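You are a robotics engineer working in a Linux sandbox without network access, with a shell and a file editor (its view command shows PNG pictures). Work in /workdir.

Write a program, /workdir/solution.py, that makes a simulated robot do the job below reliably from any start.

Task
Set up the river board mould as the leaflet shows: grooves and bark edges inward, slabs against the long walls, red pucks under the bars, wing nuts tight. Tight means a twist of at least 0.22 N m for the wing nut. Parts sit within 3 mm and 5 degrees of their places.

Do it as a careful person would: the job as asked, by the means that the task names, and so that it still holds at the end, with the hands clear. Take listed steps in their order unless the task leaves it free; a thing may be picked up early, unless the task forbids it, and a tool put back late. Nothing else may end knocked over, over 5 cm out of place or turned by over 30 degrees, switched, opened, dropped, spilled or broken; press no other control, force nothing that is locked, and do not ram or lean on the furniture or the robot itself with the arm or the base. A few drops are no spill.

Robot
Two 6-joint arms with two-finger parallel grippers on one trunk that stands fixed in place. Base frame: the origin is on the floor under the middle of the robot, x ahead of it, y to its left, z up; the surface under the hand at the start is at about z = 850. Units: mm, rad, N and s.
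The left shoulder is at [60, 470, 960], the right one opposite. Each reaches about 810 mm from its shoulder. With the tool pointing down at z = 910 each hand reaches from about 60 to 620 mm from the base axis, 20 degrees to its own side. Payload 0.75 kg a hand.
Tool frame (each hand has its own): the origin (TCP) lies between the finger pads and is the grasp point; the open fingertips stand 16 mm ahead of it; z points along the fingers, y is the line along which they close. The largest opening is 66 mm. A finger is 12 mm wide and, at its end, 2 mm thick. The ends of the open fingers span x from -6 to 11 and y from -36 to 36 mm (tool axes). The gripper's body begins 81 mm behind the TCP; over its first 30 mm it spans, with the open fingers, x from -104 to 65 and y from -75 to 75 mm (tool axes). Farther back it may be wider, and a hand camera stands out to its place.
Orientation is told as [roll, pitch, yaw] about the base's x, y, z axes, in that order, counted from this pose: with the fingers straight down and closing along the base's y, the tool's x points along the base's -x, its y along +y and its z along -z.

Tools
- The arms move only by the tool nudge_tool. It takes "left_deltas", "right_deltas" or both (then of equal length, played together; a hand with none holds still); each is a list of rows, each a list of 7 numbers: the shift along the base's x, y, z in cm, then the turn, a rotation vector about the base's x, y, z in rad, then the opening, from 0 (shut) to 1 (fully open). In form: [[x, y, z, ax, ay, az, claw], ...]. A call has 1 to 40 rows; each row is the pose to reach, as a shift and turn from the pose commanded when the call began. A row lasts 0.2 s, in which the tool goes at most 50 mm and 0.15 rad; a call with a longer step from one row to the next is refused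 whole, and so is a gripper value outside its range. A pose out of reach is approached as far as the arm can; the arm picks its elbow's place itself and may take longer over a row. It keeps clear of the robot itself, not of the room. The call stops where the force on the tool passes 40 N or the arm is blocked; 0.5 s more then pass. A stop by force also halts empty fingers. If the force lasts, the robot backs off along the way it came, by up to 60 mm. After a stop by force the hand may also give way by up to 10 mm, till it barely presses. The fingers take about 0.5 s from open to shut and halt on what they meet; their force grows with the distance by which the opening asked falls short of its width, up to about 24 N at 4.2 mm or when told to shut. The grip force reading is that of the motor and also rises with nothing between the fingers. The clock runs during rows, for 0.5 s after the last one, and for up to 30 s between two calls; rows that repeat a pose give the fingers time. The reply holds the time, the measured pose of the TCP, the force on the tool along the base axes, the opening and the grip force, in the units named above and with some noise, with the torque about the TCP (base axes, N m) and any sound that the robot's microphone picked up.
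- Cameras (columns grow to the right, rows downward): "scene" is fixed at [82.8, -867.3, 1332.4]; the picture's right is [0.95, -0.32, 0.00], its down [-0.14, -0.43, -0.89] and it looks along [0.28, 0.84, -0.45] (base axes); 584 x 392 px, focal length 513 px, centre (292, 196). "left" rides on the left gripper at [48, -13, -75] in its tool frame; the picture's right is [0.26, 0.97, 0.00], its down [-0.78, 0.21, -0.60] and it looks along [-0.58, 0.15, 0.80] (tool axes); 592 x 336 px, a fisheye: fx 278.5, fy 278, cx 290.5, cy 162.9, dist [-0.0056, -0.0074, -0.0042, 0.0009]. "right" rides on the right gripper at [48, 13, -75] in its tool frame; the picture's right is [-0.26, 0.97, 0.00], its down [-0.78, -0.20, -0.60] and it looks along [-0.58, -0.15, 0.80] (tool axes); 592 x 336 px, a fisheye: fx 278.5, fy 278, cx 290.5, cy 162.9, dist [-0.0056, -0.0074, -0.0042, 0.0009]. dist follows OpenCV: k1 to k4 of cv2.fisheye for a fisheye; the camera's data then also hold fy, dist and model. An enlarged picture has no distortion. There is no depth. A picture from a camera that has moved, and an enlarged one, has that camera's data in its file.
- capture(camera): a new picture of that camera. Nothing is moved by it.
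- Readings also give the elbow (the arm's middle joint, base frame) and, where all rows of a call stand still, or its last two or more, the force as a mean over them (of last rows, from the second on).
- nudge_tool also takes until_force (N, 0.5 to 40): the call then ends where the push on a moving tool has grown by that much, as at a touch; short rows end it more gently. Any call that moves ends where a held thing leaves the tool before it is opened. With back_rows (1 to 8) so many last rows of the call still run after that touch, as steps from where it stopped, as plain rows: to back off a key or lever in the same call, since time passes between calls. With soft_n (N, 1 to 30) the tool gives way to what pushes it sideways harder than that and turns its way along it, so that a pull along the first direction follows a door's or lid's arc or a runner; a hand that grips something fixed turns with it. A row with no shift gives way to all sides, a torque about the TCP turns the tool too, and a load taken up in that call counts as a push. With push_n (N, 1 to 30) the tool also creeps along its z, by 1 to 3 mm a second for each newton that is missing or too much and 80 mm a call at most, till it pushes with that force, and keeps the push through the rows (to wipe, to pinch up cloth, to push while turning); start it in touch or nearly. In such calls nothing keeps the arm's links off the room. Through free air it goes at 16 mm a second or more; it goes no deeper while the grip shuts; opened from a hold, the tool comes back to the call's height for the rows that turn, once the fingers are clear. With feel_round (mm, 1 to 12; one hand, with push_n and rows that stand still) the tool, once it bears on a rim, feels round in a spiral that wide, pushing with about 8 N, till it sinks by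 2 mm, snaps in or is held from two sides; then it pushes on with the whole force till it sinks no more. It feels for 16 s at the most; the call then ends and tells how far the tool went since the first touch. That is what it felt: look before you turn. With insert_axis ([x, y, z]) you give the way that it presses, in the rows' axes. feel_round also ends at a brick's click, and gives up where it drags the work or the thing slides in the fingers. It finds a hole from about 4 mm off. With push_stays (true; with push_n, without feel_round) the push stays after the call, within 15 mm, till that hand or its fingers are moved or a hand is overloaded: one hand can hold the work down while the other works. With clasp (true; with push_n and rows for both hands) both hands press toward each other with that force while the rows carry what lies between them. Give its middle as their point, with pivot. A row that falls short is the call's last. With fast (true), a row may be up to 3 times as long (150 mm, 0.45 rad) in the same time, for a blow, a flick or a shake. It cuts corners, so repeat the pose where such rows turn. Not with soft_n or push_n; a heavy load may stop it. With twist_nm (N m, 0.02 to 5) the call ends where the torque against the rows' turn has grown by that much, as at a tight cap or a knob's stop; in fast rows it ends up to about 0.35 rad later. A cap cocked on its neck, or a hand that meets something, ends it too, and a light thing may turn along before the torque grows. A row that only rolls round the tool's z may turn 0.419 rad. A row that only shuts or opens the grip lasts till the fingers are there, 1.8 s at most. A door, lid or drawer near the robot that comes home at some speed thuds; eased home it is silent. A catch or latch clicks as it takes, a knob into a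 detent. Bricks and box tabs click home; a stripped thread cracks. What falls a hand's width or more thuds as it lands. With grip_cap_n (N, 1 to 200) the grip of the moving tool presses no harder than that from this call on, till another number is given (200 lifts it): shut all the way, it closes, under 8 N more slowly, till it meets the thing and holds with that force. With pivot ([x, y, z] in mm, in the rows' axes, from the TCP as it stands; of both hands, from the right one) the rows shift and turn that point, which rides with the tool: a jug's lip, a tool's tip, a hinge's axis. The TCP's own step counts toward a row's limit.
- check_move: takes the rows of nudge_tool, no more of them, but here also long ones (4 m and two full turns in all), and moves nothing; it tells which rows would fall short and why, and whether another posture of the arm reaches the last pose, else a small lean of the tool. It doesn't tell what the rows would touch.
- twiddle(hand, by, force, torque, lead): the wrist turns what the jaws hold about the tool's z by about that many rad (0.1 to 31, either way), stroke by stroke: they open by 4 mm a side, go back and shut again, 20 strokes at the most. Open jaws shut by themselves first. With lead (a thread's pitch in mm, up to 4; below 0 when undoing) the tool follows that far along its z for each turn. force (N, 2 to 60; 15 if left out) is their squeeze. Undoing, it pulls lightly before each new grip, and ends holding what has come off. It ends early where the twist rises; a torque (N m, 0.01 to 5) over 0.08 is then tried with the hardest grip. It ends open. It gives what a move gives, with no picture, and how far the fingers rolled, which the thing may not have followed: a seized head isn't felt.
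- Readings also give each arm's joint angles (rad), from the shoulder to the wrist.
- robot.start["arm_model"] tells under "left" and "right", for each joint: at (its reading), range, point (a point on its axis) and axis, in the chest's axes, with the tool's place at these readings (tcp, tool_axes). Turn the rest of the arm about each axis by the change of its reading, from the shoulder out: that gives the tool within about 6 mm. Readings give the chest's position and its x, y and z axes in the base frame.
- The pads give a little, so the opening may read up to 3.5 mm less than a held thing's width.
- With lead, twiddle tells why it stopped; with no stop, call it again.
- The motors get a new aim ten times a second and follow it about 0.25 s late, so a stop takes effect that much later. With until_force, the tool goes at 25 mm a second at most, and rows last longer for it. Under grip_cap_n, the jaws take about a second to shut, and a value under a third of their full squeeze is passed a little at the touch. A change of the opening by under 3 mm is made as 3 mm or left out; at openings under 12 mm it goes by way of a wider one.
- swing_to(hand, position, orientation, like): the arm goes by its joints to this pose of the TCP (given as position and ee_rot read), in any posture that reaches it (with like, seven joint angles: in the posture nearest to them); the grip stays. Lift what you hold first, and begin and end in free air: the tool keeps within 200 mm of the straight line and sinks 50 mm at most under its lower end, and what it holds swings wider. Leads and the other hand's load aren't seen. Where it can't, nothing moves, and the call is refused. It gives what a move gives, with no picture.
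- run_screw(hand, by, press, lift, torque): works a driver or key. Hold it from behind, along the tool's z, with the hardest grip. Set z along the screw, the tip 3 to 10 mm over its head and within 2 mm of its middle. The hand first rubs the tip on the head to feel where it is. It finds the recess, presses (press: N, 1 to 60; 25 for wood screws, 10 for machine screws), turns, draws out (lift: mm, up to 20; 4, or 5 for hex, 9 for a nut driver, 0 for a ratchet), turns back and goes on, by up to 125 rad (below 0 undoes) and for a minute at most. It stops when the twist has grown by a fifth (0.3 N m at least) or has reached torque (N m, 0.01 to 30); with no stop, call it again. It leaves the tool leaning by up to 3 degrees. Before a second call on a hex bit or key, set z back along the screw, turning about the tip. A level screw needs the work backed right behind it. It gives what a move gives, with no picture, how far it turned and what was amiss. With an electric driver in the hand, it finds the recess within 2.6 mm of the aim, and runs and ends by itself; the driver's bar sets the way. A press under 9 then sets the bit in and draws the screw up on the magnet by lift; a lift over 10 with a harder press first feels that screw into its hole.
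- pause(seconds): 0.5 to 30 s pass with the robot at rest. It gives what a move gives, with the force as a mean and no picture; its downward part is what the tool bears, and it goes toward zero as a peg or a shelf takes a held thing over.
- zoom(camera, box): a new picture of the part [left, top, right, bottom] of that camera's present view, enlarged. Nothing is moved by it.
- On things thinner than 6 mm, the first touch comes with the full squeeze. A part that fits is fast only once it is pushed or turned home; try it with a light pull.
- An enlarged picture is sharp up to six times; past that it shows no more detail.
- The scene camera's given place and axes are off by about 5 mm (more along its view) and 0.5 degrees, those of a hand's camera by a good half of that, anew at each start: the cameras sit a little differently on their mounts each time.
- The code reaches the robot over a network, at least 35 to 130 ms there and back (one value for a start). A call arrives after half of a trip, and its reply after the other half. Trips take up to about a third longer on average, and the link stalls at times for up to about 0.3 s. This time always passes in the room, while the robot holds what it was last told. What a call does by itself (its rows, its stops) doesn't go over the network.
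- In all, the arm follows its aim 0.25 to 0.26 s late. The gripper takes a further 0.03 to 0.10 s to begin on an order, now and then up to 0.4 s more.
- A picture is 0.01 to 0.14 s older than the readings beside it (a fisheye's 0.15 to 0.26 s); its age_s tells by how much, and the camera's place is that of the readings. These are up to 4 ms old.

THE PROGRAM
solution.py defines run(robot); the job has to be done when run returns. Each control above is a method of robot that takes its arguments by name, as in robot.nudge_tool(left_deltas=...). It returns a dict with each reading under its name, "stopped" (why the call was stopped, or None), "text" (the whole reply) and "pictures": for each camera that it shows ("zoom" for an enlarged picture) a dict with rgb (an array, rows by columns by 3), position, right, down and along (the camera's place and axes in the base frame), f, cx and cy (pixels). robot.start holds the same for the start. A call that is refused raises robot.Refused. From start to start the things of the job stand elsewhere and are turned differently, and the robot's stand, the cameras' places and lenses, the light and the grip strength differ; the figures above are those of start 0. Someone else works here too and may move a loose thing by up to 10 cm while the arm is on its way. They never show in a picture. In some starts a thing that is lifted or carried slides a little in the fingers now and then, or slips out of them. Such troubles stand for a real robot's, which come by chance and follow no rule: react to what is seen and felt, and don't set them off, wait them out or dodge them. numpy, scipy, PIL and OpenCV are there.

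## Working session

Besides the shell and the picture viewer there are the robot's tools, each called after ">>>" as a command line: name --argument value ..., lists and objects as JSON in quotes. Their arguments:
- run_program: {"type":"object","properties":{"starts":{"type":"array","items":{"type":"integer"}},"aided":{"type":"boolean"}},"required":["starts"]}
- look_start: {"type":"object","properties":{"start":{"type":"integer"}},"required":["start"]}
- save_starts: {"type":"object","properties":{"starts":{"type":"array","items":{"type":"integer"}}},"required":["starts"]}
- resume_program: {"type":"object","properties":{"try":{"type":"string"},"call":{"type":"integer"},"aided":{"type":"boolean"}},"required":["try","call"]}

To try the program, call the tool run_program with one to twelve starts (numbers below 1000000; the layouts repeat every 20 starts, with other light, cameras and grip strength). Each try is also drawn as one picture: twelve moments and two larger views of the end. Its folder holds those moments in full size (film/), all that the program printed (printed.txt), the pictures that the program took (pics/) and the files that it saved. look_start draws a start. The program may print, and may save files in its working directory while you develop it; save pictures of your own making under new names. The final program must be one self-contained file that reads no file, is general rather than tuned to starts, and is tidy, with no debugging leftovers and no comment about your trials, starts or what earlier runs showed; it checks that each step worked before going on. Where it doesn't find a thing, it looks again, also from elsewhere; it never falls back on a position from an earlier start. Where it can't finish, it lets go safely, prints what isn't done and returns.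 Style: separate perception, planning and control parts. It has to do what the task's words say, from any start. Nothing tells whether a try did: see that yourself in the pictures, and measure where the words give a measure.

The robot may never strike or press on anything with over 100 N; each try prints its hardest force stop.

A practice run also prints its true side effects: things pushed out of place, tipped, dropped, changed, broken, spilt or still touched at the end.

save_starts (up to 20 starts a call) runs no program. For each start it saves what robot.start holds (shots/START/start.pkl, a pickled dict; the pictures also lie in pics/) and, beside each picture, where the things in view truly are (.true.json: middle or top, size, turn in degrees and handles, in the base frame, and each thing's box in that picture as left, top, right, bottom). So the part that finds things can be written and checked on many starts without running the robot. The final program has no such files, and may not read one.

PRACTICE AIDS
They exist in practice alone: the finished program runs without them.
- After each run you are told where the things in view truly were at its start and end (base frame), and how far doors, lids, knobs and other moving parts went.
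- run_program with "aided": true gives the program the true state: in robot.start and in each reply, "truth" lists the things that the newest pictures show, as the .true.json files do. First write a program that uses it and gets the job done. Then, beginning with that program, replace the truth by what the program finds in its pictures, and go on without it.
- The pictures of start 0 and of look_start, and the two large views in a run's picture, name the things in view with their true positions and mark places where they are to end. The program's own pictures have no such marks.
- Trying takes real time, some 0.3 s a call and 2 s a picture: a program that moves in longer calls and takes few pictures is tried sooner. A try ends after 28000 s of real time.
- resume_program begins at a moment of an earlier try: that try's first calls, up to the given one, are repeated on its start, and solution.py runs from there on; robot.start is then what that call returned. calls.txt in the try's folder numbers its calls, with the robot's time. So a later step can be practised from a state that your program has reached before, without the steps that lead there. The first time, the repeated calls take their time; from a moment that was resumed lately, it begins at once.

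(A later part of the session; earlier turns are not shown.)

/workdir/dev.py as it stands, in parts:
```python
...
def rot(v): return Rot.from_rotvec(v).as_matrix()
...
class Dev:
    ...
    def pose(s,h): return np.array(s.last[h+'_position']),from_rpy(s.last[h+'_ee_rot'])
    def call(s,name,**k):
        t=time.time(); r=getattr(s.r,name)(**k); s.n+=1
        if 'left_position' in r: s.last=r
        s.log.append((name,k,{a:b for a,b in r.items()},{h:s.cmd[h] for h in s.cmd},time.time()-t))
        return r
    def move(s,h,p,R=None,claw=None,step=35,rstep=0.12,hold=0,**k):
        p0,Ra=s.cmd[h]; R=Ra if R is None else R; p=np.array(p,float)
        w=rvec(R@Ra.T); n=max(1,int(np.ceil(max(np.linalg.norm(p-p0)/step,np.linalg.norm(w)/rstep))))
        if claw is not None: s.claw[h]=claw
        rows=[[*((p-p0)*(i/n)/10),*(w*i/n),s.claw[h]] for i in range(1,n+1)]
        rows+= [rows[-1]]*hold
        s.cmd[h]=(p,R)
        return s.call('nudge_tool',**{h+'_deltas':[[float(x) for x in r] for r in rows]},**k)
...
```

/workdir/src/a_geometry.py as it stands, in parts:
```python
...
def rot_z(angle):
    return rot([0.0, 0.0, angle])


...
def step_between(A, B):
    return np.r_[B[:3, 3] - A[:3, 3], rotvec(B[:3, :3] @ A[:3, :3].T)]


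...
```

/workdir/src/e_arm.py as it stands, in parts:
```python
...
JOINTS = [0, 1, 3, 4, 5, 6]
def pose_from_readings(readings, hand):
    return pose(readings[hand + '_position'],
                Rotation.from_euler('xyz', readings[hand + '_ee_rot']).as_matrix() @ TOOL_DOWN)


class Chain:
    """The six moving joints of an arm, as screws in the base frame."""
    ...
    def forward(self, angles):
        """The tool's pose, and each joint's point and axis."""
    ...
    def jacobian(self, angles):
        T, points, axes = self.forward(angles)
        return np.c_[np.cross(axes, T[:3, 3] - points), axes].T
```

>>> run_program --starts '[0,1]'

```text
start 0: the program ran to its end; ended at 57 s after 46 calls; force stops 0; side effects: none; picture: runs/007_start0/film.png
truly, at the start (base frame, mm): long mould wall middle [527.0, 10.0, 882.0], turned -96.0 degrees; end wall middle [379.0, 487.0, 882.0], turned -62.0 degrees; clamp bar middle [390.0, -199.0, 870.0], turned -96.0 degrees; long mould wall middle [586.0, 4.0, 882.0], turned 84.0 degrees; end wall middle [566.0, 546.0, 876.0], turned -59.0 degrees; clamp bar middle [384.0, -259.0, 870.0], turned -96.0 degrees; walnut slab middle [455.0, 250.0, 874.0], turned 174.0 degrees; ash slab middle [465.0, 341.0, 874.0], turned 174.0 degrees; pressure puck middle [283.0, -309.0, 869.0], turned -96.0 degrees; wide washer middle [278.0, -361.0, 871.0], turned -96.0 degrees; pressure puck middle [353.0, -316.0, 869.0], turned -96.0 degrees; wide washer middle [347.0, -368.0, 871.0], turned -96.0 degrees; pressure puck middle [433.0, -328.0, 869.0], turned 84.0 degrees; wide washer middle [417.0, -375.0, 871.0], turned -96.0 degrees; pressure puck middle [546.0, -366.0, 869.0], turned -24.0 degrees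; wide washer middle [487.0, -383.0, 871.0], turned -96.0 degrees
truly, at the end (base frame, mm): long mould wall middle [527.0, 10.0, 882.0], turned -96.0 degrees; end wall middle [379.0, 487.0, 882.0], turned -62.0 degrees; clamp bar middle [390.0, -199.0, 870.0], turned -96.0 degrees; long mould wall middle [586.0, 4.0, 882.0], turned 84.0 degrees; end wall middle [566.0, 546.0, 876.0], turned -59.0 degrees; clamp bar middle [384.0, -259.0, 870.0], turned -96.0 degrees; walnut slab middle [455.0, 250.0, 874.0], turned 174.0 degrees; ash slab middle [465.0, 341.0, 874.0], turned 174.0 degrees; pressure puck middle [283.0, -309.0, 869.0], turned -96.0 degrees; wide washer middle [278.0, -361.0, 871.0], turned -96.0 degrees; pressure puck middle [353.0, -316.0, 869.0], turned -96.0 degrees; wide washer middle [347.0, -368.0, 871.0], turned -96.0 degrees; pressure puck middle [433.0, -328.0, 869.0], turned 84.0 degrees; wide washer middle [417.0, -375.0, 871.0], turned -96.0 degrees; pressure puck middle [546.0, -366.0, 869.0], turned -24.0 degrees; wide washer middle [487.0, -383.0, 871.0], turned -96.0 degrees
]
[1, 0, 0] 27.4 [1.  0.5 3.1] [ 0.4  -0.36 -0.11] cmd [ 2.9  0.5 -0.1] F [-0.3, -0.9, 0.5]
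[1, 0, 0] 28.4 [0.8 0.5 2.3] [ 0.34 -0.14 -0.11] cmd [ 1.9  0.  -3.2] F [0.8, 0.3, 1.6]
[0, 1, 0] 29.4 [-0.1 -2.  -2.8] [-0.44  0.47 -0.23] cmd [ 1.1 -0.5 -5.5] F [-1.5, -1.1, 0.1]
[0, 1, 0] 30.5 [ 0.  -1.9 -2.9] [-0.44  0.46 -0.17] cmd [ 1.2  1.5 -2.7] F [-1.2, -1.3, -0.1]
[0, 1, 0] 31.5 [-1.   0.1 -2.3] [-0.35  0.19  0.17] cmd [1.2 3.4 0.2] F [-3.9, -4.7, -1.7]
[0, 1, 0] 32.5 [0.2 1.  0.7] [ 0.14 -0.08  0.14] cmd [2.2 3.3 2.5] F [-5.2, -4.3, -1.9]
[0, 1, 0] 33.5 [0.4 1.4 0.8] [ 0.18 -0.19  0.14] cmd [2.  2.3 1.8] F [2.5, 2.1, 2.8]
[0, 1, 0] 34.6 [-0.1  0.7 -0.4] [ 0.11  0.03 -0.26] cmd [1.6 0.9 1. ] F [2.5, 3.1, 1.9]
[-1, 0, 0] 35.6 [ 0.8  0.5 -0.7] [ 0.11  0.03 -0.26] cmd [1.7 0.2 1.4] F [3.8, 3.7, 1.6]
[-1, 0, 0] 36.6 [ 0.5  0.1 -1.3] [-0.12  0.02  0.21] cmd [ 0.9 -0.3  2.1] F [2.6, 3.8, 1.3]
[-1, 0, 0] 37.7 [ 0.4  0.  -1.4] [-0.12  0.02  0.21] cmd [ 0.4 -0.4  3.4] F [2.8, 1.8, 0.9]
[0, -1, 0] 38.7 [-0.1  0.5 -2.3] [-0.17  0.19 -0.08] cmd [ 0.  -0.4  4.8] F [4.6, 4.3, 1.2]
[0, -1, 0] 39.7 [-0.4  0.1 -2.4] [-0.32  0.26 -0.1 ] cmd [ 0.1 -0.9  7.1] F [1.9, 2.4, -0.6]
[0, -1, 0] 40.8 [-0.4 -0.1 -2.2] [-0.32  0.26 -0.1 ] cmd [ 0.5 -1.   9.5] F [1.4, 0.9, -2.5]
[0, 0, -2] 41.8 [0.  0.1 0. ] [-0.17  0.19 -0.08] cmd [ 0.9 -0.9 11.7] F [6.2, 6.2, 1.6]
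[0, 0, -2] 42.8 [ 0.1 -0.5 -0.1] [-0.28  0.15 -0.05] cmd [ 0.9 -1.  11.7] F [6.3, 7.2, 1.7]
[0, 0, -2] 43.8 [ 0.4 -0.2 -0.6] [ 0.35 -0.37  0.05] cmd [ 0.8 -0.5 11.8] F [4.8, 6.4, 2.4]
[0, 0, -2] 44.8 [ 0.2 -0.3  1.1] [ 0.32 -0.26  0.05] cmd [ 0.4 -0.3 12.4] F [4.7, 5.3, 1.5]
[0, 0, -2] 45.8 [-1.1 -1.7  1.3] [-0.02  0.05  0.  ] cmd [ 0.2  0.  11.3] F [-1.9, -1.6, -2.6]
[0, 0, -2] 46.9 [ 0.  -0.5  3.8] [ 0.37 -0.25  0.06] cmd [ 1.3  1.7 10. ] F [-3.3, -4.3, -3.1]
[0, 0, 2] 47.9 [-0.1 -0.5  3. ] [ 0.23 -0.17 -0.08] cmd [1.3 2.2 6.2] F [-4.3, -5.2, -3.5]
[0, 0, 2] 48.9 [ 0.  -0.3  3. ] [ 0.23 -0.17 -0.08] cmd [1.4 2.7 3.2] F [-0.4, -0.8, 0.6]
[0, 0, 2] 49.9 [0.3 0.1 2.2] [ 0.32 -0.26  0.05] cmd [1.4 3.  0.2] F [-2.3, -2.1, -0.8]
down 51.3 [0.1 1.  3.5] [ 0.32 -0.26  0.05] cmd [1.4 3.  0.2] F [0.9, 2.2, 2.6]
down 52.7 [0.2 1.4 5. ] [ 0.35 -0.37  0.16] cmd [1.4 3.  0.2] F [0.6, 0.9, 2.3]
down 54.2 [-0.2  0.9  5.2] [ 0.3  -0.39 -0.08] cmd [1.4 3.  0.2] F [1.2, 0.5, 3.0]
down 55.6 [0.2 1.4 6. ] [ 0.3  -0.39 -0.08] cmd [1.4 3.  0.2] F [0.7, 0.7, 3.1]
down 57.0 [-0.6  1.2  4.4] [ 0.3  -0.39  0.03] cmd [1.4 3.  0.2] F [0.8, 1.3, 3.2]

start 1: the program ran to its end; ended at 56 s after 46 calls; force stops 0; side effects: none; picture: runs/007_start1/film.png
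truly, at the start (base frame, mm): long mould wall middle [577.0, 110.0, 882.0], turned -96.0 degrees; end wall middle [483.0, 527.0, 882.0], turned -96.0 degrees; clamp bar middle [440.0, -99.0, 870.0], turned -96.0 degrees; long mould wall middle [636.0, 104.0, 882.0], turned 84.0 degrees; end wall middle [568.0, 571.0, 882.0], turned -96.0 degrees; clamp bar middle [434.0, -159.0, 870.0], turned -96.0 degrees; walnut slab middle [505.0, 350.0, 874.0], turned 174.0 degrees; ash slab middle [515.0, 441.0, 874.0], turned 174.0 degrees; pressure puck middle [333.0, -209.0, 869.0], turned -96.0 degrees; wide washer middle [328.0, -261.0, 871.0], turned -96.0 degrees; pressure puck middle [403.0, -216.0, 869.0], turned -96.0 degrees; wide washer middle [397.0, -268.0, 871.0], turned -96.0 degrees; pressure puck middle [472.0, -223.0, 869.0], turned -96.0 degrees; wide washer middle [467.0, -275.0, 871.0], turned -96.0 degrees; pressure puck middle [577.0, -223.0, 869.0], turned -26.0 degrees; wide washer middle [537.0, -283.0, 871.0], turned -96.0 degrees
truly, at the end (base frame, mm): long mould wall middle [577.0, 110.0, 882.0], turned -96.0 degrees; end wall middle [483.0, 527.0, 882.0], turned -96.0 degrees; clamp bar middle [440.0, -99.0, 870.0], turned -96.0 degrees; long mould wall middle [636.0, 104.0, 882.0], turned 84.0 degrees; end wall middle [568.0, 571.0, 882.0], turned -96.0 degrees; clamp bar middle [434.0, -159.0, 870.0], turned -96.0 degrees; walnut slab middle [505.0, 350.0, 874.0], turned 174.0 degrees; ash slab middle [515.0, 441.0, 874.0], turned 174.0 degrees; pressure puck middle [333.0, -209.0, 869.0], turned -96.0 degrees; wide washer middle [328.0, -261.0, 871.0], turned -96.0 degrees; pressure puck middle [403.0, -216.0, 869.0], turned -96.0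 degrees; wide washer middle [397.0, -268.0, 871.0], turned -96.0 degrees; pressure puck middle [472.0, -223.0, 869.0], turned -96.0 degrees; wide washer middle [467.0, -275.0, 871.0], turned -96.0 degrees; pressure puck middle [577.0, -223.0, 869.0], turned -26.0 degrees; wide washer middle [537.0, -283.0, 871.0], turned -96.0 degrees
.1 -0.3  2.2] [ 0.08 -0.45 -0.01] cmd [ 1.4 -0.3 12.8] F [0.8, 1.5, -0.4]
[1, 0, 0] 28.0 [-0.1  0.6  2.1] [ 0.34 -0.14 -0.11] cmd [ 0.3 -0.  10.6] F [2.2, 2.5, -0.1]
[0, 1, 0] 29.0 [-0.3 -0.6  2.1] [ 0.3  -0.03 -0.11] cmd [ 0.4 -0.6  8.5] F [1.9, 2.0, 0.7]
[0, 1, 0] 30.0 [-0.9 -1.6  2.8] [ 0.04  0.07 -0.1 ] cmd [0.7 0.  6.4] F [-3.1, -4.6, -2.2]
[0, 1, 0] 31.0 [-0.8 -1.3  3. ] [ 0.05  0.02 -0.1 ] cmd [1.6 1.6 3.6] F [-1.9, -2.2, -0.5]
[0, 1, 0] 32.0 [-0.4 -0.6  1.5] [ 0.14 -0.08 -0.03] cmd [2.4 2.9 0.6] F [-3.1, -4.7, -1.5]
[0, 1, 0] 33.0 [0.3 0.5 0. ] [ 0.28 -0.15 -0.01] cmd [ 2.8  3.5 -0.9] F [-3.4, -3.7, -0.6]
[0, 1, 0] 34.0 [ 1.3  1.1 -1. ] [-0.07 -0.14  0.09] cmd [ 2.5  3.  -0.9] F [-0.5, -1.5, 0.9]
[-1, 0, 0] 35.0 [ 1.4  1.4 -1.7] [-0.2  -0.12  0.07] cmd [1.2 1.9 0.1] F [1.7, 3.4, 1.8]
[-1, 0, 0] 36.0 [ 0.4  0.3 -4.1] [-0.44  0.1   0.09] cmd [-0.2  0.5  1.8] F [3.8, 3.9, 2.3]
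[-1, 0, 0] 37.0 [-1.1  1.1 -4.4] [-0.14  0.44  0.11] cmd [-0.6  0.2  5.9] F [3.3, 3.8, 0.4]
[0, -1, 0] 38.0 [-0.5  0.  -4.3] [-0.67  0.45 -0.1 ] cmd [ 0.5 -0.9 10.3] F [2.1, 3.8, -0.9]
[0, -1, 0] 39.0 [ 0.8 -0.4  1.6] [ 0.17 -0.19 -0.09] cmd [ 1.  -0.9 14.6] F [4.7, 4.5, 0.8]
[0, -1, 0] 40.0 [ 0.3 -0.7  1.2] [ 0.07 -0.04 -0.1 ] cmd [ 0.2 -0.5 13. ] F [0.5, 0.6, -1.2]
[0, 0, -2] 41.0 [ 0.1 -0.9  3.4] [ 0.07 -0.04 -0.1 ] cmd [-0.1  0.2 11.8] F [2.0, 3.4, 0.1]
[0, 0, -2] 42.0 [0.5 0.1 1.5] [ 0.37 -0.25 -0.06] cmd [-0.2  1.1  8.4] F [4.0, 4.2, 2.3]
[0, 0, -2] 43.0 [-0.3  0.3  1.4] [ 0.25 -0.22  0.15] cmd [-0.7  1.   6.9] F [2.7, 2.3, 2.0]
[0, 0, -2] 44.0 [-0.7  0.   1.8] [ 0.03 -0.11  0.23] cmd [-0.4  0.7  5.5] F [1.2, 0.9, 0.6]
[0, 0, -2] 45.0 [-0.8  0.   1.7] [ 0.03 -0.11  0.23] cmd [0.3 0.7 3.7] F [2.4, 1.5, 1.3]
[0, 0, -2] 46.0 [-1.  -1.1  1.6] [ 0.09  0.09 -0.09] cmd [1.1 0.7 2. ] F [-3.6, -3.6, -1.6]
[0, 0, 2] 47.0 [ 0.  -0.3  1.8] [ 0.19 -0.06 -0.08] cmd [2.1 1.8 0.4] F [-2.0, -2.2, -0.3]
[0, 0, 2] 48.0 [ 0.4 -0.1  1.8] [ 0.23 -0.17 -0.08] cmd [ 2.1  2.1 -1.4] F [0.2, -1.0, 1.3]
[0, 0, 2] 49.0 [0.8 0.2 0.3] [ 0.14 -0.44 -0.11] cmd [ 1.7  2.2 -3.2] F [-0.6, -2.8, -0.3]
down 50.4 [0.9 0.7 1.7] [ 0.1  -0.33  0.  ] cmd [ 1.7  2.2 -3.2] F [1.1, 0.9, 2.1]
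down 51.8 [0.6 0.8 2.6] [ 0.1  -0.33  0.  ] cmd [ 1.7  2.2 -3.2] F [1.7, 0.4, 3.2]
down 53.2 [0.3 0.6 2. ] [ 0.07 -0.22  0.  ] cmd [ 1.7  2.2 -3.2] F [1.0, 0.7, 2.8]
down 54.6 [0.9 1.6 1.4] [ 0.12 -0.2  -0.1 ] cmd [ 1.7  2.2 -3.2] F [1.1, 1.6, 2.4]
down 56.0 [0.7 1.8 2.4] [ 0.23 -0.17 -0.08] cmd [ 1.7  2.2 -3.2] F [0.7, 0.9, 2.3]
```

```bash
cd /workdir; ls runs; cat runs/007_start0/printed.txt; ls -la --time-style=full-iso runs/007*/ runs/008*/ | grep -E "solution|log|film.png"
```

```text
002_start0
003_start17
004_start17
005_start0
006_start0
007_start0
007_start1
arrive 4.2 [-2.3 -0.1  8.1] [0.82 0.01 0.16] cmd [0. 0. 0.] F [1.3, 0.8, 3.1]
pause 5.3 [-1.2 -0.2  6.7] [ 0.75 -0.13  0.14] cmd [0. 0. 0.] F [-0.3, 1.1, 2.2]
pause 6.9 [-1.3 -0.7  5.9] [ 0.75 -0.13  0.14] cmd [0. 0. 0.] F [-0.4, 0.0, 2.3]
pause 9.5 [-1.2 -0.6  5.6] [ 0.71 -0.02  0.14] cmd [0. 0. 0.] F [0.2, -0.1, 1.7]
pause 14.2 [-0.8 -0.9  4.6] [0.62 0.07 0.13] cmd [0. 0. 0.] F [-0.7, -0.8, 1.8]
corr 15.2 [ 0.5 -1.2 -0.9] [-0.08  0.27  0.11] cmd [ 0.8  0.9 -4.6] F [-3.1, -3.6, -0.7]
corr 16.2 [ 0.5 -1.1 -1.1] [-0.08  0.27  0.11] cmd [ 0.3  2.1 -3.7] F [-0.8, -1.1, 0.4]
corr 17.2 [-0.4  0.8 -1.6] [-0.11 -0.21  0.08] cmd [-0.2  3.2 -2.6] F [2.5, 2.5, 1.9]
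corr 18.3 [-0.7  0.9 -1.8] [-0.11 -0.21  0.08] cmd [ 0.2  2.4 -1. ] F [2.0, 1.8, 1.8]
corr 19.3 [-1.6  0.1 -2.1] [-0.14  0.26 -0.41] cmd [0.9 1.5 0.8] F [-3.1, -3.4, -2.5]
corr 20.3 [-0.6 -0.5 -0.9] [-0.21  0.29  0.21] cmd [2.5 1.4 2.9] F [-3.7, -3.3, -2.6]
corr 21.3 [-0.2 -0.9 -0.6] [-0.3   0.21  0.18] cmd [3.1 1.9 3.8] F [-1.6, -4.0, -2.3]
corr 22.3 [ 0.5 -0.1 -0.2] [-0.   0.  -0.4] cmd [3.3 2.8 4.4] F [0.3, 0.2, -0.1]
[1, 0, 0] 23.3 [-0.2  0.  -0.1] [-0.06 -0.2  -0.08] cmd [2.8 2.9 4.6] F [-1.2, -0.8, 0.0]
[1, 0, 0] 24.4 [-0.5  0.4  0.1] [ 0.03 -0.11  0.4 ] cmd [3.  2.9 4.7] F [-3.0, -3.3, -2.4]
[1, 0, 0] 25.4 [0.4 0.9 1.4] [ 0.18 -0.19  0.25] cmd [3.5 2.5 4.6] F [-3.7, -4.7, -3.5]
[1, 0, 0] 26.4 [0.2 1.1 3.3] [ 0.4  -0.36  0.  ] cmd [3.1 1.6 3.2] F [-5.9, -5.6, -2.7]
[1, 0, 0] 27.4 [1.  0.5 3.1] [ 0.4  -0.36 -0.11] cmd [ 2.9  0.5 -0.1] F [-0.3, -0.9, 0.5]
[1, 0, 0] 28.4 [0.8 0.5 2.3] [ 0.34 -0.14 -0.11] cmd [ 1.9  0.  -3.2] F [0.8, 0.3, 1.6]
[0, 1, 0] 29.4 [-0.1 -2.  -2.8] [-0.44  0.47 -0.23] cmd [ 1.1 -0.5 -5.5] F [-1.5, -1.1, 0.1]
[0, 1, 0] 30.5 [ 0.  -1.9 -2.9] [-0.44  0.46 -0.17] cmd [ 1.2  1.5 -2.7] F [-1.2, -1.3, -0.1]
[0, 1, 0] 31.5 [-1.   0.1 -2.3] [-0.35  0.19  0.17] cmd [1.2 3.4 0.2] F [-3.9, -4.7, -1.7]
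[0, 1, 0] 32.5 [0.2 1.  0.7] [ 0.14 -0.08  0.14] cmd [2.2 3.3 2.5] F [-5.2, -4.3, -1.9]
[0, 1, 0] 33.5 [0.4 1.4 0.8] [ 0.18 -0.19  0.14] cmd [2.  2.3 1.8] F [2.5, 2.1, 2.8]
[0, 1, 0] 34.6 [-0.1  0.7 -0.4] [ 0.11  0.03 -0.26] cmd [1.6 0.9 1. ] F [2.5, 3.1, 1.9]
[-1, 0, 0] 35.6 [ 0.8  0.5 -0.7] [ 0.11  0.03 -0.26] cmd [1.7 0.2 1.4] F [3.8, 3.7, 1.6]
[-1, 0, 0] 36.6 [ 0.5  0.1 -1.3] [-0.12  0.02  0.21] cmd [ 0.9 -0.3  2.1] F [2.6, 3.8, 1.3]
[-1, 0, 0] 37.7 [ 0.4  0.  -1.4] [-0.12  0.02  0.21] cmd [ 0.4 -0.4  3.4] F [2.8, 1.8, 0.9]
[0, -1, 0] 38.7 [-0.1  0.5 -2.3] [-0.17  0.19 -0.08] cmd [ 0.  -0.4  4.8] F [4.6, 4.3, 1.2]
[0, -1, 0] 39.7 [-0.4  0.1 -2.4] [-0.32  0.26 -0.1 ] cmd [ 0.1 -0.9  7.1] F [1.9, 2.4, -0.6]
[0, -1, 0] 40.8 [-0.4 -0.1 -2.2] [-0.32  0.26 -0.1 ] cmd [ 0.5 -1.   9.5] F [1.4, 0.9, -2.5]
[0, 0, -2] 41.8 [0.  0.1 0. ] [-0.17  0.19 -0.08] cmd [ 0.9 -0.9 11.7] F [6.2, 6.2, 1.6]
[0, 0, -2] 42.8 [ 0.1 -0.5 -0.1] [-0.28  0.15 -0.05] cmd [ 0.9 -1.  11.7] F [6.3, 7.2, 1.7]
[0, 0, -2] 43.8 [ 0.4 -0.2 -0.6] [ 0.35 -0.37  0.05] cmd [ 0.8 -0.5 11.8] F [4.8, 6.4, 2.4]
[0, 0, -2] 44.8 [ 0.2 -0.3  1.1] [ 0.32 -0.26  0.05] cmd [ 0.4 -0.3 12.4] F [4.7, 5.3, 1.5]
[0, 0, -2] 45.8 [-1.1 -1.7  1.3] [-0.02  0.05  0.  ] cmd [ 0.2  0.  11.3] F [-1.9, -1.6, -2.6]
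[0, 0, -2] 46.9 [ 0.  -0.5  3.8] [ 0.37 -0.25  0.06] cmd [ 1.3  1.7 10. ] F [-3.3, -4.3, -3.1]
[0, 0, 2] 47.9 [-0.1 -0.5  3. ] [ 0.23 -0.17 -0.08] cmd [1.3 2.2 6.2] F [-4.3, -5.2, -3.5]
[0, 0, 2] 48.9 [ 0.  -0.3  3. ] [ 0.23 -0.17 -0.08] cmd [1.4 2.7 3.2] F [-0.4, -0.8, 0.6]
[0, 0, 2] 49.9 [0.3 0.1 2.2] [ 0.32 -0.26  0.05] cmd [1.4 3.  0.2] F [-2.3, -2.1, -0.8]
down 51.3 [0.1 1.  3.5] [ 0.32 -0.26  0.05] cmd [1.4 3.  0.2] F [0.9, 2.2, 2.6]
down 52.7 [0.2 1.4 5. ] [ 0.35 -0.37  0.16] cmd [1.4 3.  0.2] F [0.6, 0.9, 2.3]
down 54.2 [-0.2  0.9  5.2] [ 0.3  -0.39 -0.08] cmd [1.4 3.  0.2] F [1.2, 0.5, 3.0]
down 55.6 [0.2 1.4 6. ] [ 0.3  -0.39 -0.08] cmd [1.4 3.  0.2] F [0.7, 0.7, 3.1]
down 57.0 [-0.6  1.2  4.4] [ 0.3  -0.39  0.03] cmd [1.4 3.  0.2] F [0.8, 1.3, 3.2]
-rw-r--r-- 1 agent agent 1429238 1970-01-01 00:00:00.000000000 +0000 film.png
-rw-r--r-- 1 agent agent 1982294 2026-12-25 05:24:01.900648405 +0000 log.pkl
-rw-r--r-- 1 agent agent     987 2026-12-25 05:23:25.840498805 +0000 solution.py
-rw-r--r-- 1 agent agent 1406892 1970-01-01 00:00:00.000000000 +0000 film.png
-rw-r--r-- 1 agent agent 1982237 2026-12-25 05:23:57.711470441 +0000 log.pkl
-rw-r--r-- 1 agent agent     987 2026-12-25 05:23:25.200765416 +0000 solution.pyls: cannot access 'runs/008*/': No such file or directory
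```

```bash
cd /workdir; cat > solution.py <<'E'
import sys,os,time
sys.path.insert(0,'/workdir'); sys.path.insert(0,'/workdir/src')
from dev import Dev
from e_arm import *
import pickle
def run(robot):
    d=Dev(robot); h='right'; ch=Chain(robot.start,h); out=[]
    d.move('left',[330,420,1080])
    def ik(T,q):
        for _ in range(20): q=q+np.linalg.solve(ch.jacobian(q),step_between(ch.forward(q)[0],T))
        return q
    def rd(): return np.array(d.last[h+'_joint angles'])[JOINTS]
    def rows(tag,qs):
        T0=pose(*d.cmd[h]); Ts=[ch.forward(q)[0] for q in qs]
        r=d.call('nudge_tool',**{h+'_deltas':[[*map(float,step_between(T0,T)*[.1,.1,.1,1,1,1]),1.0] for T in Ts]})
        d.cmd[h]=(Ts[-1][:3,3],Ts[-1][:3,:3]); out.append((tag,np.array(qs),rd(),ik(pose_from_readings(r,h),rd()),r['clock'],np.r_[r[h+'_force'],r[h+'_moment']]))
    rng=np.random.default_rng(1)
    for P,R in (([420,-90,1010.],rot_z(0.3)@rot([0,-0.2,0])@TOOL_DOWN),([300,-300,960.],TOOL_DOWN)):
        d.move(h,P,R); q0=ik(pose(P,R),rd())
        for a in list(np.arange(0,0.031,0.003))+list(np.arange(0.027,-0.031,-0.003))+list(np.arange(-0.027,0.001,0.003)): rows('tri',[q0+a])
        for k in range(3):
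            rows('step',[q0+0.04*(-1)**k]); rows('step',[q0])
            for t in range(3): rows('hold',[q0]*(1+4*t))
        for rep,n,A in ((1,10,0.03),(2,8,0.025),(1,20,0.04)):
            for k in range(4):
                rows('off',[q0+0.03*rng.choice([-1,1],6)])
                rows(f'deg{rep}_{n}',[q0+A*(1-i/n)*(-1)**i for i in range(n+1) for _ in range(rep)])
    pickle.dump(out,open('sysid.pkl','wb'))
E
```

```text
(no output)
```

>>> run_program --starts '[0,1]'

```text
start 0: the program crashed; ended at 60 s after 60 calls; force stops 0; side effects: none; picture: runs/008_start0/film.png
truly, at the start (base frame, mm): long mould wall middle [527.0, 10.0, 882.0], turned -96.0 degrees; end wall middle [379.0, 487.0, 882.0], turned -62.0 degrees; clamp bar middle [390.0, -199.0, 870.0], turned -96.0 degrees; long mould wall middle [586.0, 4.0, 882.0], turned 84.0 degrees; end wall middle [566.0, 546.0, 876.0], turned -59.0 degrees; clamp bar middle [384.0, -259.0, 870.0], turned -96.0 degrees; walnut slab middle [455.0, 250.0, 874.0], turned 174.0 degrees; ash slab middle [465.0, 341.0, 874.0], turned 174.0 degrees; pressure puck middle [283.0, -309.0, 869.0], turned -96.0 degrees; wide washer middle [278.0, -361.0, 871.0], turned -96.0 degrees; pressure puck middle [353.0, -316.0, 869.0], turned -96.0 degrees; wide washer middle [347.0, -368.0, 871.0], turned -96.0 degrees; pressure puck middle [433.0, -328.0, 869.0], turned 84.0 degrees; wide washer middle [417.0, -375.0, 871.0], turned -96.0 degrees; pressure puck middle [546.0, -366.0, 869.0], turned -24.0 degrees; wide washer middle [487.0, -383.0, 871.0], turned -96.0 degrees
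truly, at the end (base frame, mm): long mould wall middle [527.0, 10.0, 882.0], turned -96.0 degrees; end wall middle [379.0, 487.0, 882.0], turned -62.0 degrees; clamp bar middle [390.0, -199.0, 870.0], turned -96.0 degrees; long mould wall middle [586.0, 4.0, 882.0], turned 84.0 degrees; end wall middle [566.0, 546.0, 876.0], turned -59.0 degrees; clamp bar middle [384.0, -259.0, 870.0], turned -96.0 degrees; walnut slab middle [455.0, 250.0, 874.0], turned 174.0 degrees; ash slab middle [465.0, 341.0, 874.0], turned 174.0 degrees; pressure puck middle [283.0, -309.0, 869.0], turned -96.0 degrees; wide washer middle [278.0, -361.0, 871.0], turned -96.0 degrees; pressure puck middle [353.0, -316.0, 869.0], turned -96.0 degrees; wide washer middle [347.0, -368.0, 871.0], turned -96.0 degrees; pressure puck middle [433.0, -328.0, 869.0], turned 84.0 degrees; wide washer middle [417.0, -375.0, 871.0], turned -96.0 degrees; pressure puck middle [546.0, -366.0, 869.0], turned -24.0 degrees; wide washer middle [487.0, -383.0, 871.0], turned -96.0 degrees
Traceback (most recent call last):
  File "solution.py", line 27, in run
    rows(f'deg{rep}_{n}',[q0+A*(1-i/n)*(-1)**i for i in range(n+1) for _ in range(rep)])
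    ~~~~^^^^^^^^^^^^^^^^^^^^^^^^^^^^^^^^^^^^^^^^^^^^^^^^^^^^^^^^^^^^^^^^^^^^^^^^^^^^^^^^
  File "solution.py", line 15, in rows
    r=d.call('nudge_tool',**{h+'_deltas':[[*map(float,step_between(T0,T)*[.1,.1,.1,1,1,1]),1.0] for T in Ts]})
  File "/workdir/dev.py", line 16, in call
    t=time.time(); r=getattr(s.r,name)(**k); s.n+=1
                     ~~~~~~~~~~~~~~~~~^^^^^
Refused: row 2 steps farther than a row can; nothing moved

start 1: the program crashed; ended at 58 s after 60 calls; force stops 0; side effects: none; picture: runs/008_start1/film.png
truly, at the start (base frame, mm): long mould wall middle [577.0, 110.0, 882.0], turned -96.0 degrees; end wall middle [483.0, 527.0, 882.0], turned -96.0 degrees; clamp bar middle [440.0, -99.0, 870.0], turned -96.0 degrees; long mould wall middle [636.0, 104.0, 882.0], turned 84.0 degrees; end wall middle [568.0, 571.0, 882.0], turned -96.0 degrees; clamp bar middle [434.0, -159.0, 870.0], turned -96.0 degrees; walnut slab middle [505.0, 350.0, 874.0], turned 174.0 degrees; ash slab middle [515.0, 441.0, 874.0], turned 174.0 degrees; pressure puck middle [333.0, -209.0, 869.0], turned -96.0 degrees; wide washer middle [328.0, -261.0, 871.0], turned -96.0 degrees; pressure puck middle [403.0, -216.0, 869.0], turned -96.0 degrees; wide washer middle [397.0, -268.0, 871.0], turned -96.0 degrees; pressure puck middle [472.0, -223.0, 869.0], turned -96.0 degrees; wide washer middle [467.0, -275.0, 871.0], turned -96.0 degrees; pressure puck middle [577.0, -223.0, 869.0], turned -26.0 degrees; wide washer middle [537.0, -283.0, 871.0], turned -96.0 degrees
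truly, at the end (base frame, mm): long mould wall middle [577.0, 110.0, 882.0], turned -96.0 degrees; end wall middle [483.0, 527.0, 882.0], turned -96.0 degrees; clamp bar middle [440.0, -99.0, 870.0], turned -96.0 degrees; long mould wall middle [636.0, 104.0, 882.0], turned 84.0 degrees; end wall middle [568.0, 571.0, 882.0], turned -96.0 degrees; clamp bar middle [434.0, -159.0, 870.0], turned -96.0 degrees; walnut slab middle [505.0, 350.0, 874.0], turned 174.0 degrees; ash slab middle [515.0, 441.0, 874.0], turned 174.0 degrees; pressure puck middle [333.0, -209.0, 869.0], turned -96.0 degrees; wide washer middle [328.0, -261.0, 871.0], turned -96.0 degrees; pressure puck middle [403.0, -216.0, 869.0], turned -96.0 degrees; wide washer middle [397.0, -268.0, 871.0], turned -96.0 degrees; pressure puck middle [472.0, -223.0, 869.0], turned -96.0 degrees; wide washer middle [467.0, -275.0, 871.0], turned -96.0 degrees; pressure puck middle [577.0, -223.0, 869.0], turned -26.0 degrees; wide washer middle [537.0, -283.0, 871.0], turned -96.0 degrees
Traceback (most recent call last):
  File "solution.py", line 27, in run
    rows(f'deg{rep}_{n}',[q0+A*(1-i/n)*(-1)**i for i in range(n+1) for _ in range(rep)])
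    ~~~~^^^^^^^^^^^^^^^^^^^^^^^^^^^^^^^^^^^^^^^^^^^^^^^^^^^^^^^^^^^^^^^^^^^^^^^^^^^^^^^^
  File "solution.py", line 15, in rows
    r=d.call('nudge_tool',**{h+'_deltas':[[*map(float,step_between(T0,T)*[.1,.1,.1,1,1,1]),1.0] for T in Ts]})
  File "/workdir/dev.py", line 16, in call
    t=time.time(); r=getattr(s.r,name)(**k); s.n+=1
                     ~~~~~~~~~~~~~~~~~^^^^^
Refused: row 2 steps farther than a row can; nothing moved
```

```bash
cd /workdir; rm -f tmp/a.png; python3 -c "import matplotlib; print(matplotlib.__version__)"; cat > tmp/p1.py <<'E'
import pickle,numpy as np,glob
np.set_printoptions(precision=1,suppress=True,linewidth=170)
for f in sorted(glob.glob('runs/008*/sysid.pkl')):
    o=pickle.load(open(f,'rb')); n=len(o)//2
    for part in (o[:n],o[n:]):
        q0=part[0][1][0]; tri=[x for x in part if x[0]=='tri']
        e=np.array([(x[1][-1]-x[3])*1000 for x in tri]); up=e[[8,9,10,39,40]].mean(0); dn=e[24:31].mean(0)
        print(f,'dead',(up-dn)/2,'mid',(up+dn)/2)
        if f.endswith('0/sysid.pkl') and part is not None and q0[0]>0.7:
            for x in tri[8:24]: print('  ',(x[1][-1]-q0)[:1]*1000,(x[3]-q0)*1000)
            for x in [x for x in part if x[0] in('step','hold')][:10]: print('  ',x[0],round(x[4],1),(x[3]-q0)*1000)
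        for t in ('deg1_10','deg2_8','deg1_20'):
            a=np.array([(x[1][-1]-x[3])*1000 for x in part if x[0]==t]); print('  ',t,a.mean(0),a.std(0))
E
python3 tmp/p1.py
```

```text
Traceback (most recent call last):
  File "<string>", line 1, in <module>
    import matplotlib; print(matplotlib.__version__)
    ^^^^^^^^^^^^^^^^^
ModuleNotFoundError: No module named 'matplotlib'
```

```bash
cd /workdir; sed -i 's/((1,10,0.03),(2,8,0.025),(1,20,0.04))/((1,10,0.018),(2,8,0.018),(1,20,0.018))/; s/rows(.off.,\[q0+0.03\*rng.choice(\[-1,1\],6)\])/rows("off",[q0+0.03*rng.choice([-1,1],6),q0])/' solution.py; sed -i "s/^    pickle.dump(out/        pickle.dump(out/" solution.py; sed -i 's/008\*/009*/' tmp/p1.py
```

```text
(no output)
```

>>> run_program --starts '[0]'

```text
start 0: the program ran to its end; ended at 237 s after 163 calls; force stops 0; side effects: none; picture: runs/009_start0/film.png
truly, at the start (base frame, mm): long mould wall middle [527.0, 10.0, 882.0], turned -96.0 degrees; end wall middle [379.0, 487.0, 882.0], turned -62.0 degrees; clamp bar middle [390.0, -199.0, 870.0], turned -96.0 degrees; long mould wall middle [586.0, 4.0, 882.0], turned 84.0 degrees; end wall middle [566.0, 546.0, 876.0], turned -59.0 degrees; clamp bar middle [384.0, -259.0, 870.0], turned -96.0 degrees; walnut slab middle [455.0, 250.0, 874.0], turned 174.0 degrees; ash slab middle [465.0, 341.0, 874.0], turned 174.0 degrees; pressure puck middle [283.0, -309.0, 869.0], turned -96.0 degrees; wide washer middle [278.0, -361.0, 871.0], turned -96.0 degrees; pressure puck middle [353.0, -316.0, 869.0], turned -96.0 degrees; wide washer middle [347.0, -368.0, 871.0], turned -96.0 degrees; pressure puck middle [433.0, -328.0, 869.0], turned 84.0 degrees; wide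 washer middle [417.0, -375.0, 871.0], turned -96.0 degrees; pressure puck middle [546.0, -366.0, 869.0], turned -24.0 degrees; wide washer middle [487.0, -383.0, 871.0], turned -96.0 degrees
truly, at the end (base frame, mm): long mould wall middle [527.0, 10.0, 882.0], turned -96.0 degrees; end wall middle [379.0, 487.0, 882.0], turned -62.0 degrees; clamp bar middle [390.0, -199.0, 870.0], turned -96.0 degrees; long mould wall middle [586.0, 4.0, 882.0], turned 84.0 degrees; end wall middle [566.0, 546.0, 876.0], turned -59.0 degrees; clamp bar middle [384.0, -259.0, 870.0], turned -96.0 degrees; walnut slab middle [455.0, 250.0, 874.0], turned 174.0 degrees; ash slab middle [465.0, 341.0, 874.0], turned 174.0 degrees; pressure puck middle [283.0, -309.0, 869.0], turned -96.0 degrees; wide washer middle [278.0, -361.0, 871.0], turned -96.0 degrees; pressure puck middle [353.0, -316.0, 869.0], turned -96.0 degrees; wide washer middle [347.0, -368.0, 871.0], turned -96.0 degrees; pressure puck middle [433.0, -328.0, 869.0], turned 84.0 degrees; wide washer middle [417.0, -375.0, 871.0], turned -96.0 degrees; pressure puck middle [546.0, -366.0, 869.0], turned -24.0 degrees; wide washer middle [487.0, -383.0, 871.0], turned -96.0 degrees
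```

```bash
cd /workdir; python3 tmp/p1.py
```

```text
runs/009_start0/sysid.pkl dead [ 3.2 19.  -0.6  2.1  5.6  2.7] mid [  2.3  -6.5 -16.6  -6.4   5.6   5.2]
   [24.] [20.4  3.6 41.4 25.6 14.6 18.4]
   [27.] [21.8  9.2 46.  30.9 12.9 19.7]
   [30.] [23.6 12.5 43.9 35.5 19.5 22.9]
   [27.] [24.3 15.2 45.9 34.4 20.3 22. ]
   [24.] [24.  15.9 44.1 32.  15.8 22.1]
   [21.] [23.8 16.1 43.  27.7 17.1 20.5]
   [18.] [18.4 15.5 43.1 27.  12.  17.2]
   [15.] [12.9 16.7 35.3 26.8 15.1 11.3]
   [12.] [12.4 16.6 25.4 20.2 12.7 11.1]
   [9.] [ 9.5 14.1 22.5 19.4 10.3  7.8]
   [6.] [ 9.4 14.6 21.3 10.5  5.9  7. ]
   [3.] [ 2.5 15.4 19.3 10.6  3.4  0.1]
   [0.] [ 1.6 13.7 20.5  6.2  1.9 -1.1]
   [-3.] [-2.  13.6 14.6  7.5  1.2 -5.3]
   [-6.] [-5.4 13.1  8.8  6.1  0.  -9. ]
   [-9.] [-5.8 13.9  7.2 -2.2 -7.  -8.1]
   step 40.3 [37.  14.1 64.5 39.7 22.3 35. ]
   step 41.2 [-2.6 15.8 32.7 11.7  5.3 -3.9]
   hold 42.0 [-3.4 14.8 26.5  9.7  3.1 -5. ]
   hold 43.6 [-3.7 13.  26.4  9.4  0.5 -5.4]
   hold 46.0 [-4.5 12.3 25.6  9.6 -1.7 -6.2]
   step 46.9 [-43.5 -16.8 -21.3 -24.1 -29.  -46.7]
   step 47.7 [ -7.  -14.1   4.6   3.1 -12.3 -10.4]
   hold 48.6 [ -7.2 -14.3  11.1   5.3 -12.9 -10.2]
   hold 50.2 [ -7.4 -14.4  14.    6.4 -14.  -10.3]
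   hold 52.6 [ -6.6 -12.1  12.2   6.4 -11.  -11.4]
   deg1_10 [  1.8 -12.5 -20.4  -6.3  11.1   6.2] [1.  5.2 3.5 1.5 3.3 0.9]
   deg2_8 [  2.1   1.2 -22.   -6.2  10.3   3.9] [1.6 1.7 5.7 1.3 3.6 2.1]
   deg1_20 [  2.9  -3.8 -22.   -6.9  10.1   6. ] [1.3 2.5 4.3 1.1 1.6 2.1]
runs/009_start0/sysid.pkl dead [ 1.2 14.7  5.7  3.7  4.4 -0.3] mid [ 3.3 10.9 -7.1 -3.7 -6.5  2.8]
   deg1_10 [ 6.9 10.1 -9.2 -3.5 -3.5  7.6] [2.3 4.8 4.5 0.8 4.2 2.7]
   deg2_8 [ 3.7  9.5 -7.1 -3.1 -8.2  5.2] [2.6 2.2 2.1 0.4 1.6 3.5]
   deg1_20 [ 5.5 11.8 -6.8 -3.8 -8.   6.8] [3.4 5.  1.5 1.3 1.3 3.2]
```

```bash
cd /workdir; cat > tmp/p2.py <<'E'
import sys; sys.path.insert(0,'/workdir/src')
from e_arm import *
import pickle
np.set_printoptions(precision=1,suppress=True,linewidth=190)
st=pickle.load(open('shots/0/start.pkl','rb')); ch=Chain(st,'right')
o=pickle.load(open('runs/009_start0/sysid.pkl','rb')); n=len(o)//2
part=o[:n]; q0=part[0][1][0]
for x in part[:41]:
    tau=ch.jacobian(x[3]).T@(x[5]*[.001,.001,.001,1,1,1])
    print('%5.0f'%((x[1][-1]-q0)[0]*1000),' '.join('%4.0f'%v for v in (x[2]-q0)*1000),'|',' '.join('%5.1f'%v for v in (x[3]-x[2])*1000),'|',' '.join('%6.2f'%v for v in tau))
E
python3 tmp/p2.py
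```

```text
    0    0  -17   22    6    2   -3 |   0.2  -0.6   1.1  -1.4  -0.9  -0.8 |   0.30   1.08   2.67   0.26   1.93  -0.00
    3    0  -14   22    9    1   -3 |   0.1   1.1  -1.7   0.4   1.2   1.5 |   0.02  -0.42   0.57  -0.08   0.83  -0.03
    6    0  -12   22   11   -3   -3 |  -0.1  -0.3   1.6  -0.9  -1.5   0.6 |  -0.19  -0.84  -0.60  -0.15  -0.09  -0.01
    9    3   -5   24   16    1    1 |  -1.5  -0.6   0.1   0.1   1.1  -2.0 |   0.25  -0.07   0.90   0.11   0.72  -0.01
   12    7   -2   26   16    4    4 |  -1.3   2.6  -3.2  -0.3   2.9  -2.3 |   0.19   0.13   0.88   0.13   0.60  -0.02
   15   10   -0   29   18    4    7 |   0.0   0.2   0.7  -1.1   0.4   1.3 |  -0.36  -1.14  -0.73  -0.19  -0.03  -0.02
   18   12    2   31   25   13    9 |   0.2  -0.0  -1.1  -1.9  -0.3   0.7 |  -0.39  -0.60   0.17  -0.19   0.38  -0.01
   21   17    2   36   25   13   14 |   0.0   0.3  -1.1  -1.5   0.1   0.9 |   0.17  -0.93  -1.05   0.06  -0.48  -0.00
   24   21    2   43   25   13   20 |  -1.0   2.0  -1.7   0.5   1.4  -1.9 |   0.10  -1.20  -1.05  -0.04  -0.26  -0.01
   27   22   11   45   32   15   20 |  -0.6  -1.4   0.9  -1.2  -2.3  -0.5 |   0.22  -0.17   0.47   0.10   0.38  -0.01
   30   24   12   45   37   18   21 |  -0.8   0.9  -1.2  -1.7   1.4   1.7 |  -0.36  -0.60  -0.23  -0.18   0.00   0.04
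   27   24   16   45   33   22   23 |  -0.1  -0.4   0.7   1.3  -1.8  -1.2 |  -0.64   0.64   2.13  -0.12   1.50   0.03
   24   24   16   43   32   16   23 |  -0.4   0.4   1.0  -0.2  -0.4  -1.2 |   0.08  -0.34  -0.23   0.06   0.07   0.01
   21   24   16   43   28   16   21 |  -0.6   0.6  -0.1  -0.5   0.9  -0.8 |   0.05   0.69   1.66   0.17   1.25   0.02
   18   19   16   41   28   13   16 |  -1.0  -0.1   1.9  -1.2  -1.1   0.9 |   0.17   0.90   1.47   0.14   0.92   0.00
   15   14   16   38   28   13   11 |  -1.5   1.2  -2.9  -1.3   1.9   0.0 |   0.18   0.87   1.47   0.14   0.96   0.02
   12   12   16   27   19   11   11 |   0.1   1.0  -1.7   1.0   1.5  -0.2 |  -0.12   1.10   1.91   0.08   1.09   0.04
    9   10   16   20   19   11    7 |  -0.9  -1.5   2.4   0.2  -0.9   0.6 |   0.17   0.85   1.16   0.15   0.67  -0.00
    6    8   16   20   11    8    6 |   1.0  -1.0   1.1  -0.6  -2.3   0.8 |  -0.06   0.03  -0.18   0.02  -0.05  -0.01
    3    1   16   20   11    2   -1 |   1.1  -0.1  -0.9  -0.5   1.2   0.9 |   0.33   0.82   0.54   0.13   0.09  -0.01
    0    1   14   19    7    2   -1 |   0.2   0.2   1.3  -1.0  -0.3  -0.3 |  -0.09   2.00   1.82   0.13   0.61   0.03
   -3   -2   14   13    7    2   -5 |  -0.4   0.0   1.5   0.4  -1.0  -0.6 |   0.30   1.30   1.43   0.26   0.71   0.03
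   -6   -6   14    8    6    1   -8 |   0.2  -0.4   0.7  -0.0  -1.1  -1.3 |   0.30   1.30   1.25   0.27   0.56   0.02
   -9   -6   14    8   -1   -8   -8 |  -0.2   0.3  -0.9  -1.3   0.8  -0.3 |   0.22   0.58   0.12   0.13  -0.09   0.02
  -12  -11   12    3   -1  -10  -13 |  -0.7   1.1   0.2  -0.1   0.1  -1.4 |   0.15   1.39   0.87   0.19   0.12   0.01
  -15  -12   12   -1   -8  -13  -17 |  -1.8   0.3   0.4  -1.0  -0.3   1.3 |   0.08   1.34   0.58   0.03  -0.06  -0.01
  -18  -18   11   -2   -8  -17  -20 |   0.5  -1.5   0.8  -1.4  -1.0   0.5 |   0.34   1.83   1.19   0.22   0.10   0.01
  -21  -21    4   -6  -10  -24  -24 |  -0.3   0.7  -1.3  -1.3   1.8  -0.1 |  -0.19   0.50  -0.98  -0.05  -1.05   0.02
  -24  -23    2   -6  -17  -24  -27 |  -0.9   0.2  -0.4   1.4   0.1  -1.0 |  -0.02   1.18   0.15   0.06  -0.32   0.00
  -27  -25   -2   -8  -21  -31  -27 |   0.5  -1.3   2.2  -1.2  -1.6  -0.9 |   0.28   0.80  -0.32   0.13  -0.57   0.01
  -30  -30   -3  -18  -21  -27  -36 |  -1.2  -0.2  -0.3   1.0  -1.3  -0.3 |   0.57   0.60  -0.40   0.20  -0.61   0.01
  -27  -30   -5  -15  -21  -36  -36 |  -0.8  -0.0   1.8   0.0  -0.9   0.6 |   0.20   0.06  -1.62  -0.05  -1.51  -0.02
  -24  -30   -5  -15  -17  -34  -36 |  -0.6   0.1   1.4   0.2  -1.5   0.1 |  -0.22   0.37  -0.91  -0.16  -1.09  -0.01
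  -21  -28   -5   -9  -15  -34  -33 |  -1.0  -0.4   1.8  -1.5  -1.7  -0.8 |  -0.07  -0.30  -1.27  -0.14  -1.11  -0.02
  -18  -23   -5   -4  -15  -32  -29 |  -1.1   0.2  -1.1  -0.5  -0.1   0.1 |  -0.38  -0.58  -2.16  -0.29  -1.70  -0.02
  -15  -21   -5    1   -8  -31  -26 |  -0.8  -1.7   4.0   0.7  -2.6  -2.1 |   0.71  -1.70  -2.75   0.06  -1.61  -0.02
  -12  -18   -5    8   -7  -31  -22 |  -0.2  -0.5   0.6  -0.3   0.7  -1.0 |  -0.10  -0.21  -0.75  -0.17  -0.65  -0.06
   -9  -16   -5    8   -3  -15  -20 |   0.2   0.4  -1.1   1.0   1.1  -1.7 |  -0.03   1.21   2.08   0.05   1.16  -0.00
   -6   -9   -5    8   -3  -15  -13 |  -0.9  -0.4   0.2   0.2  -1.3  -0.8 |   0.18  -0.47  -1.50   0.00  -0.96   0.01
   -3   -9   -5   17    2  -15  -12 |  -0.5   1.9  -3.5  -0.4   2.5  -1.3 |   0.11  -0.60  -1.54  -0.12  -0.99  -0.04
    0   -6   -5   17    6  -12  -10 |  -0.5  -0.7   1.8  -0.5  -1.0   0.2 |  -0.43   0.22   0.21  -0.21  -0.03  -0.03
```

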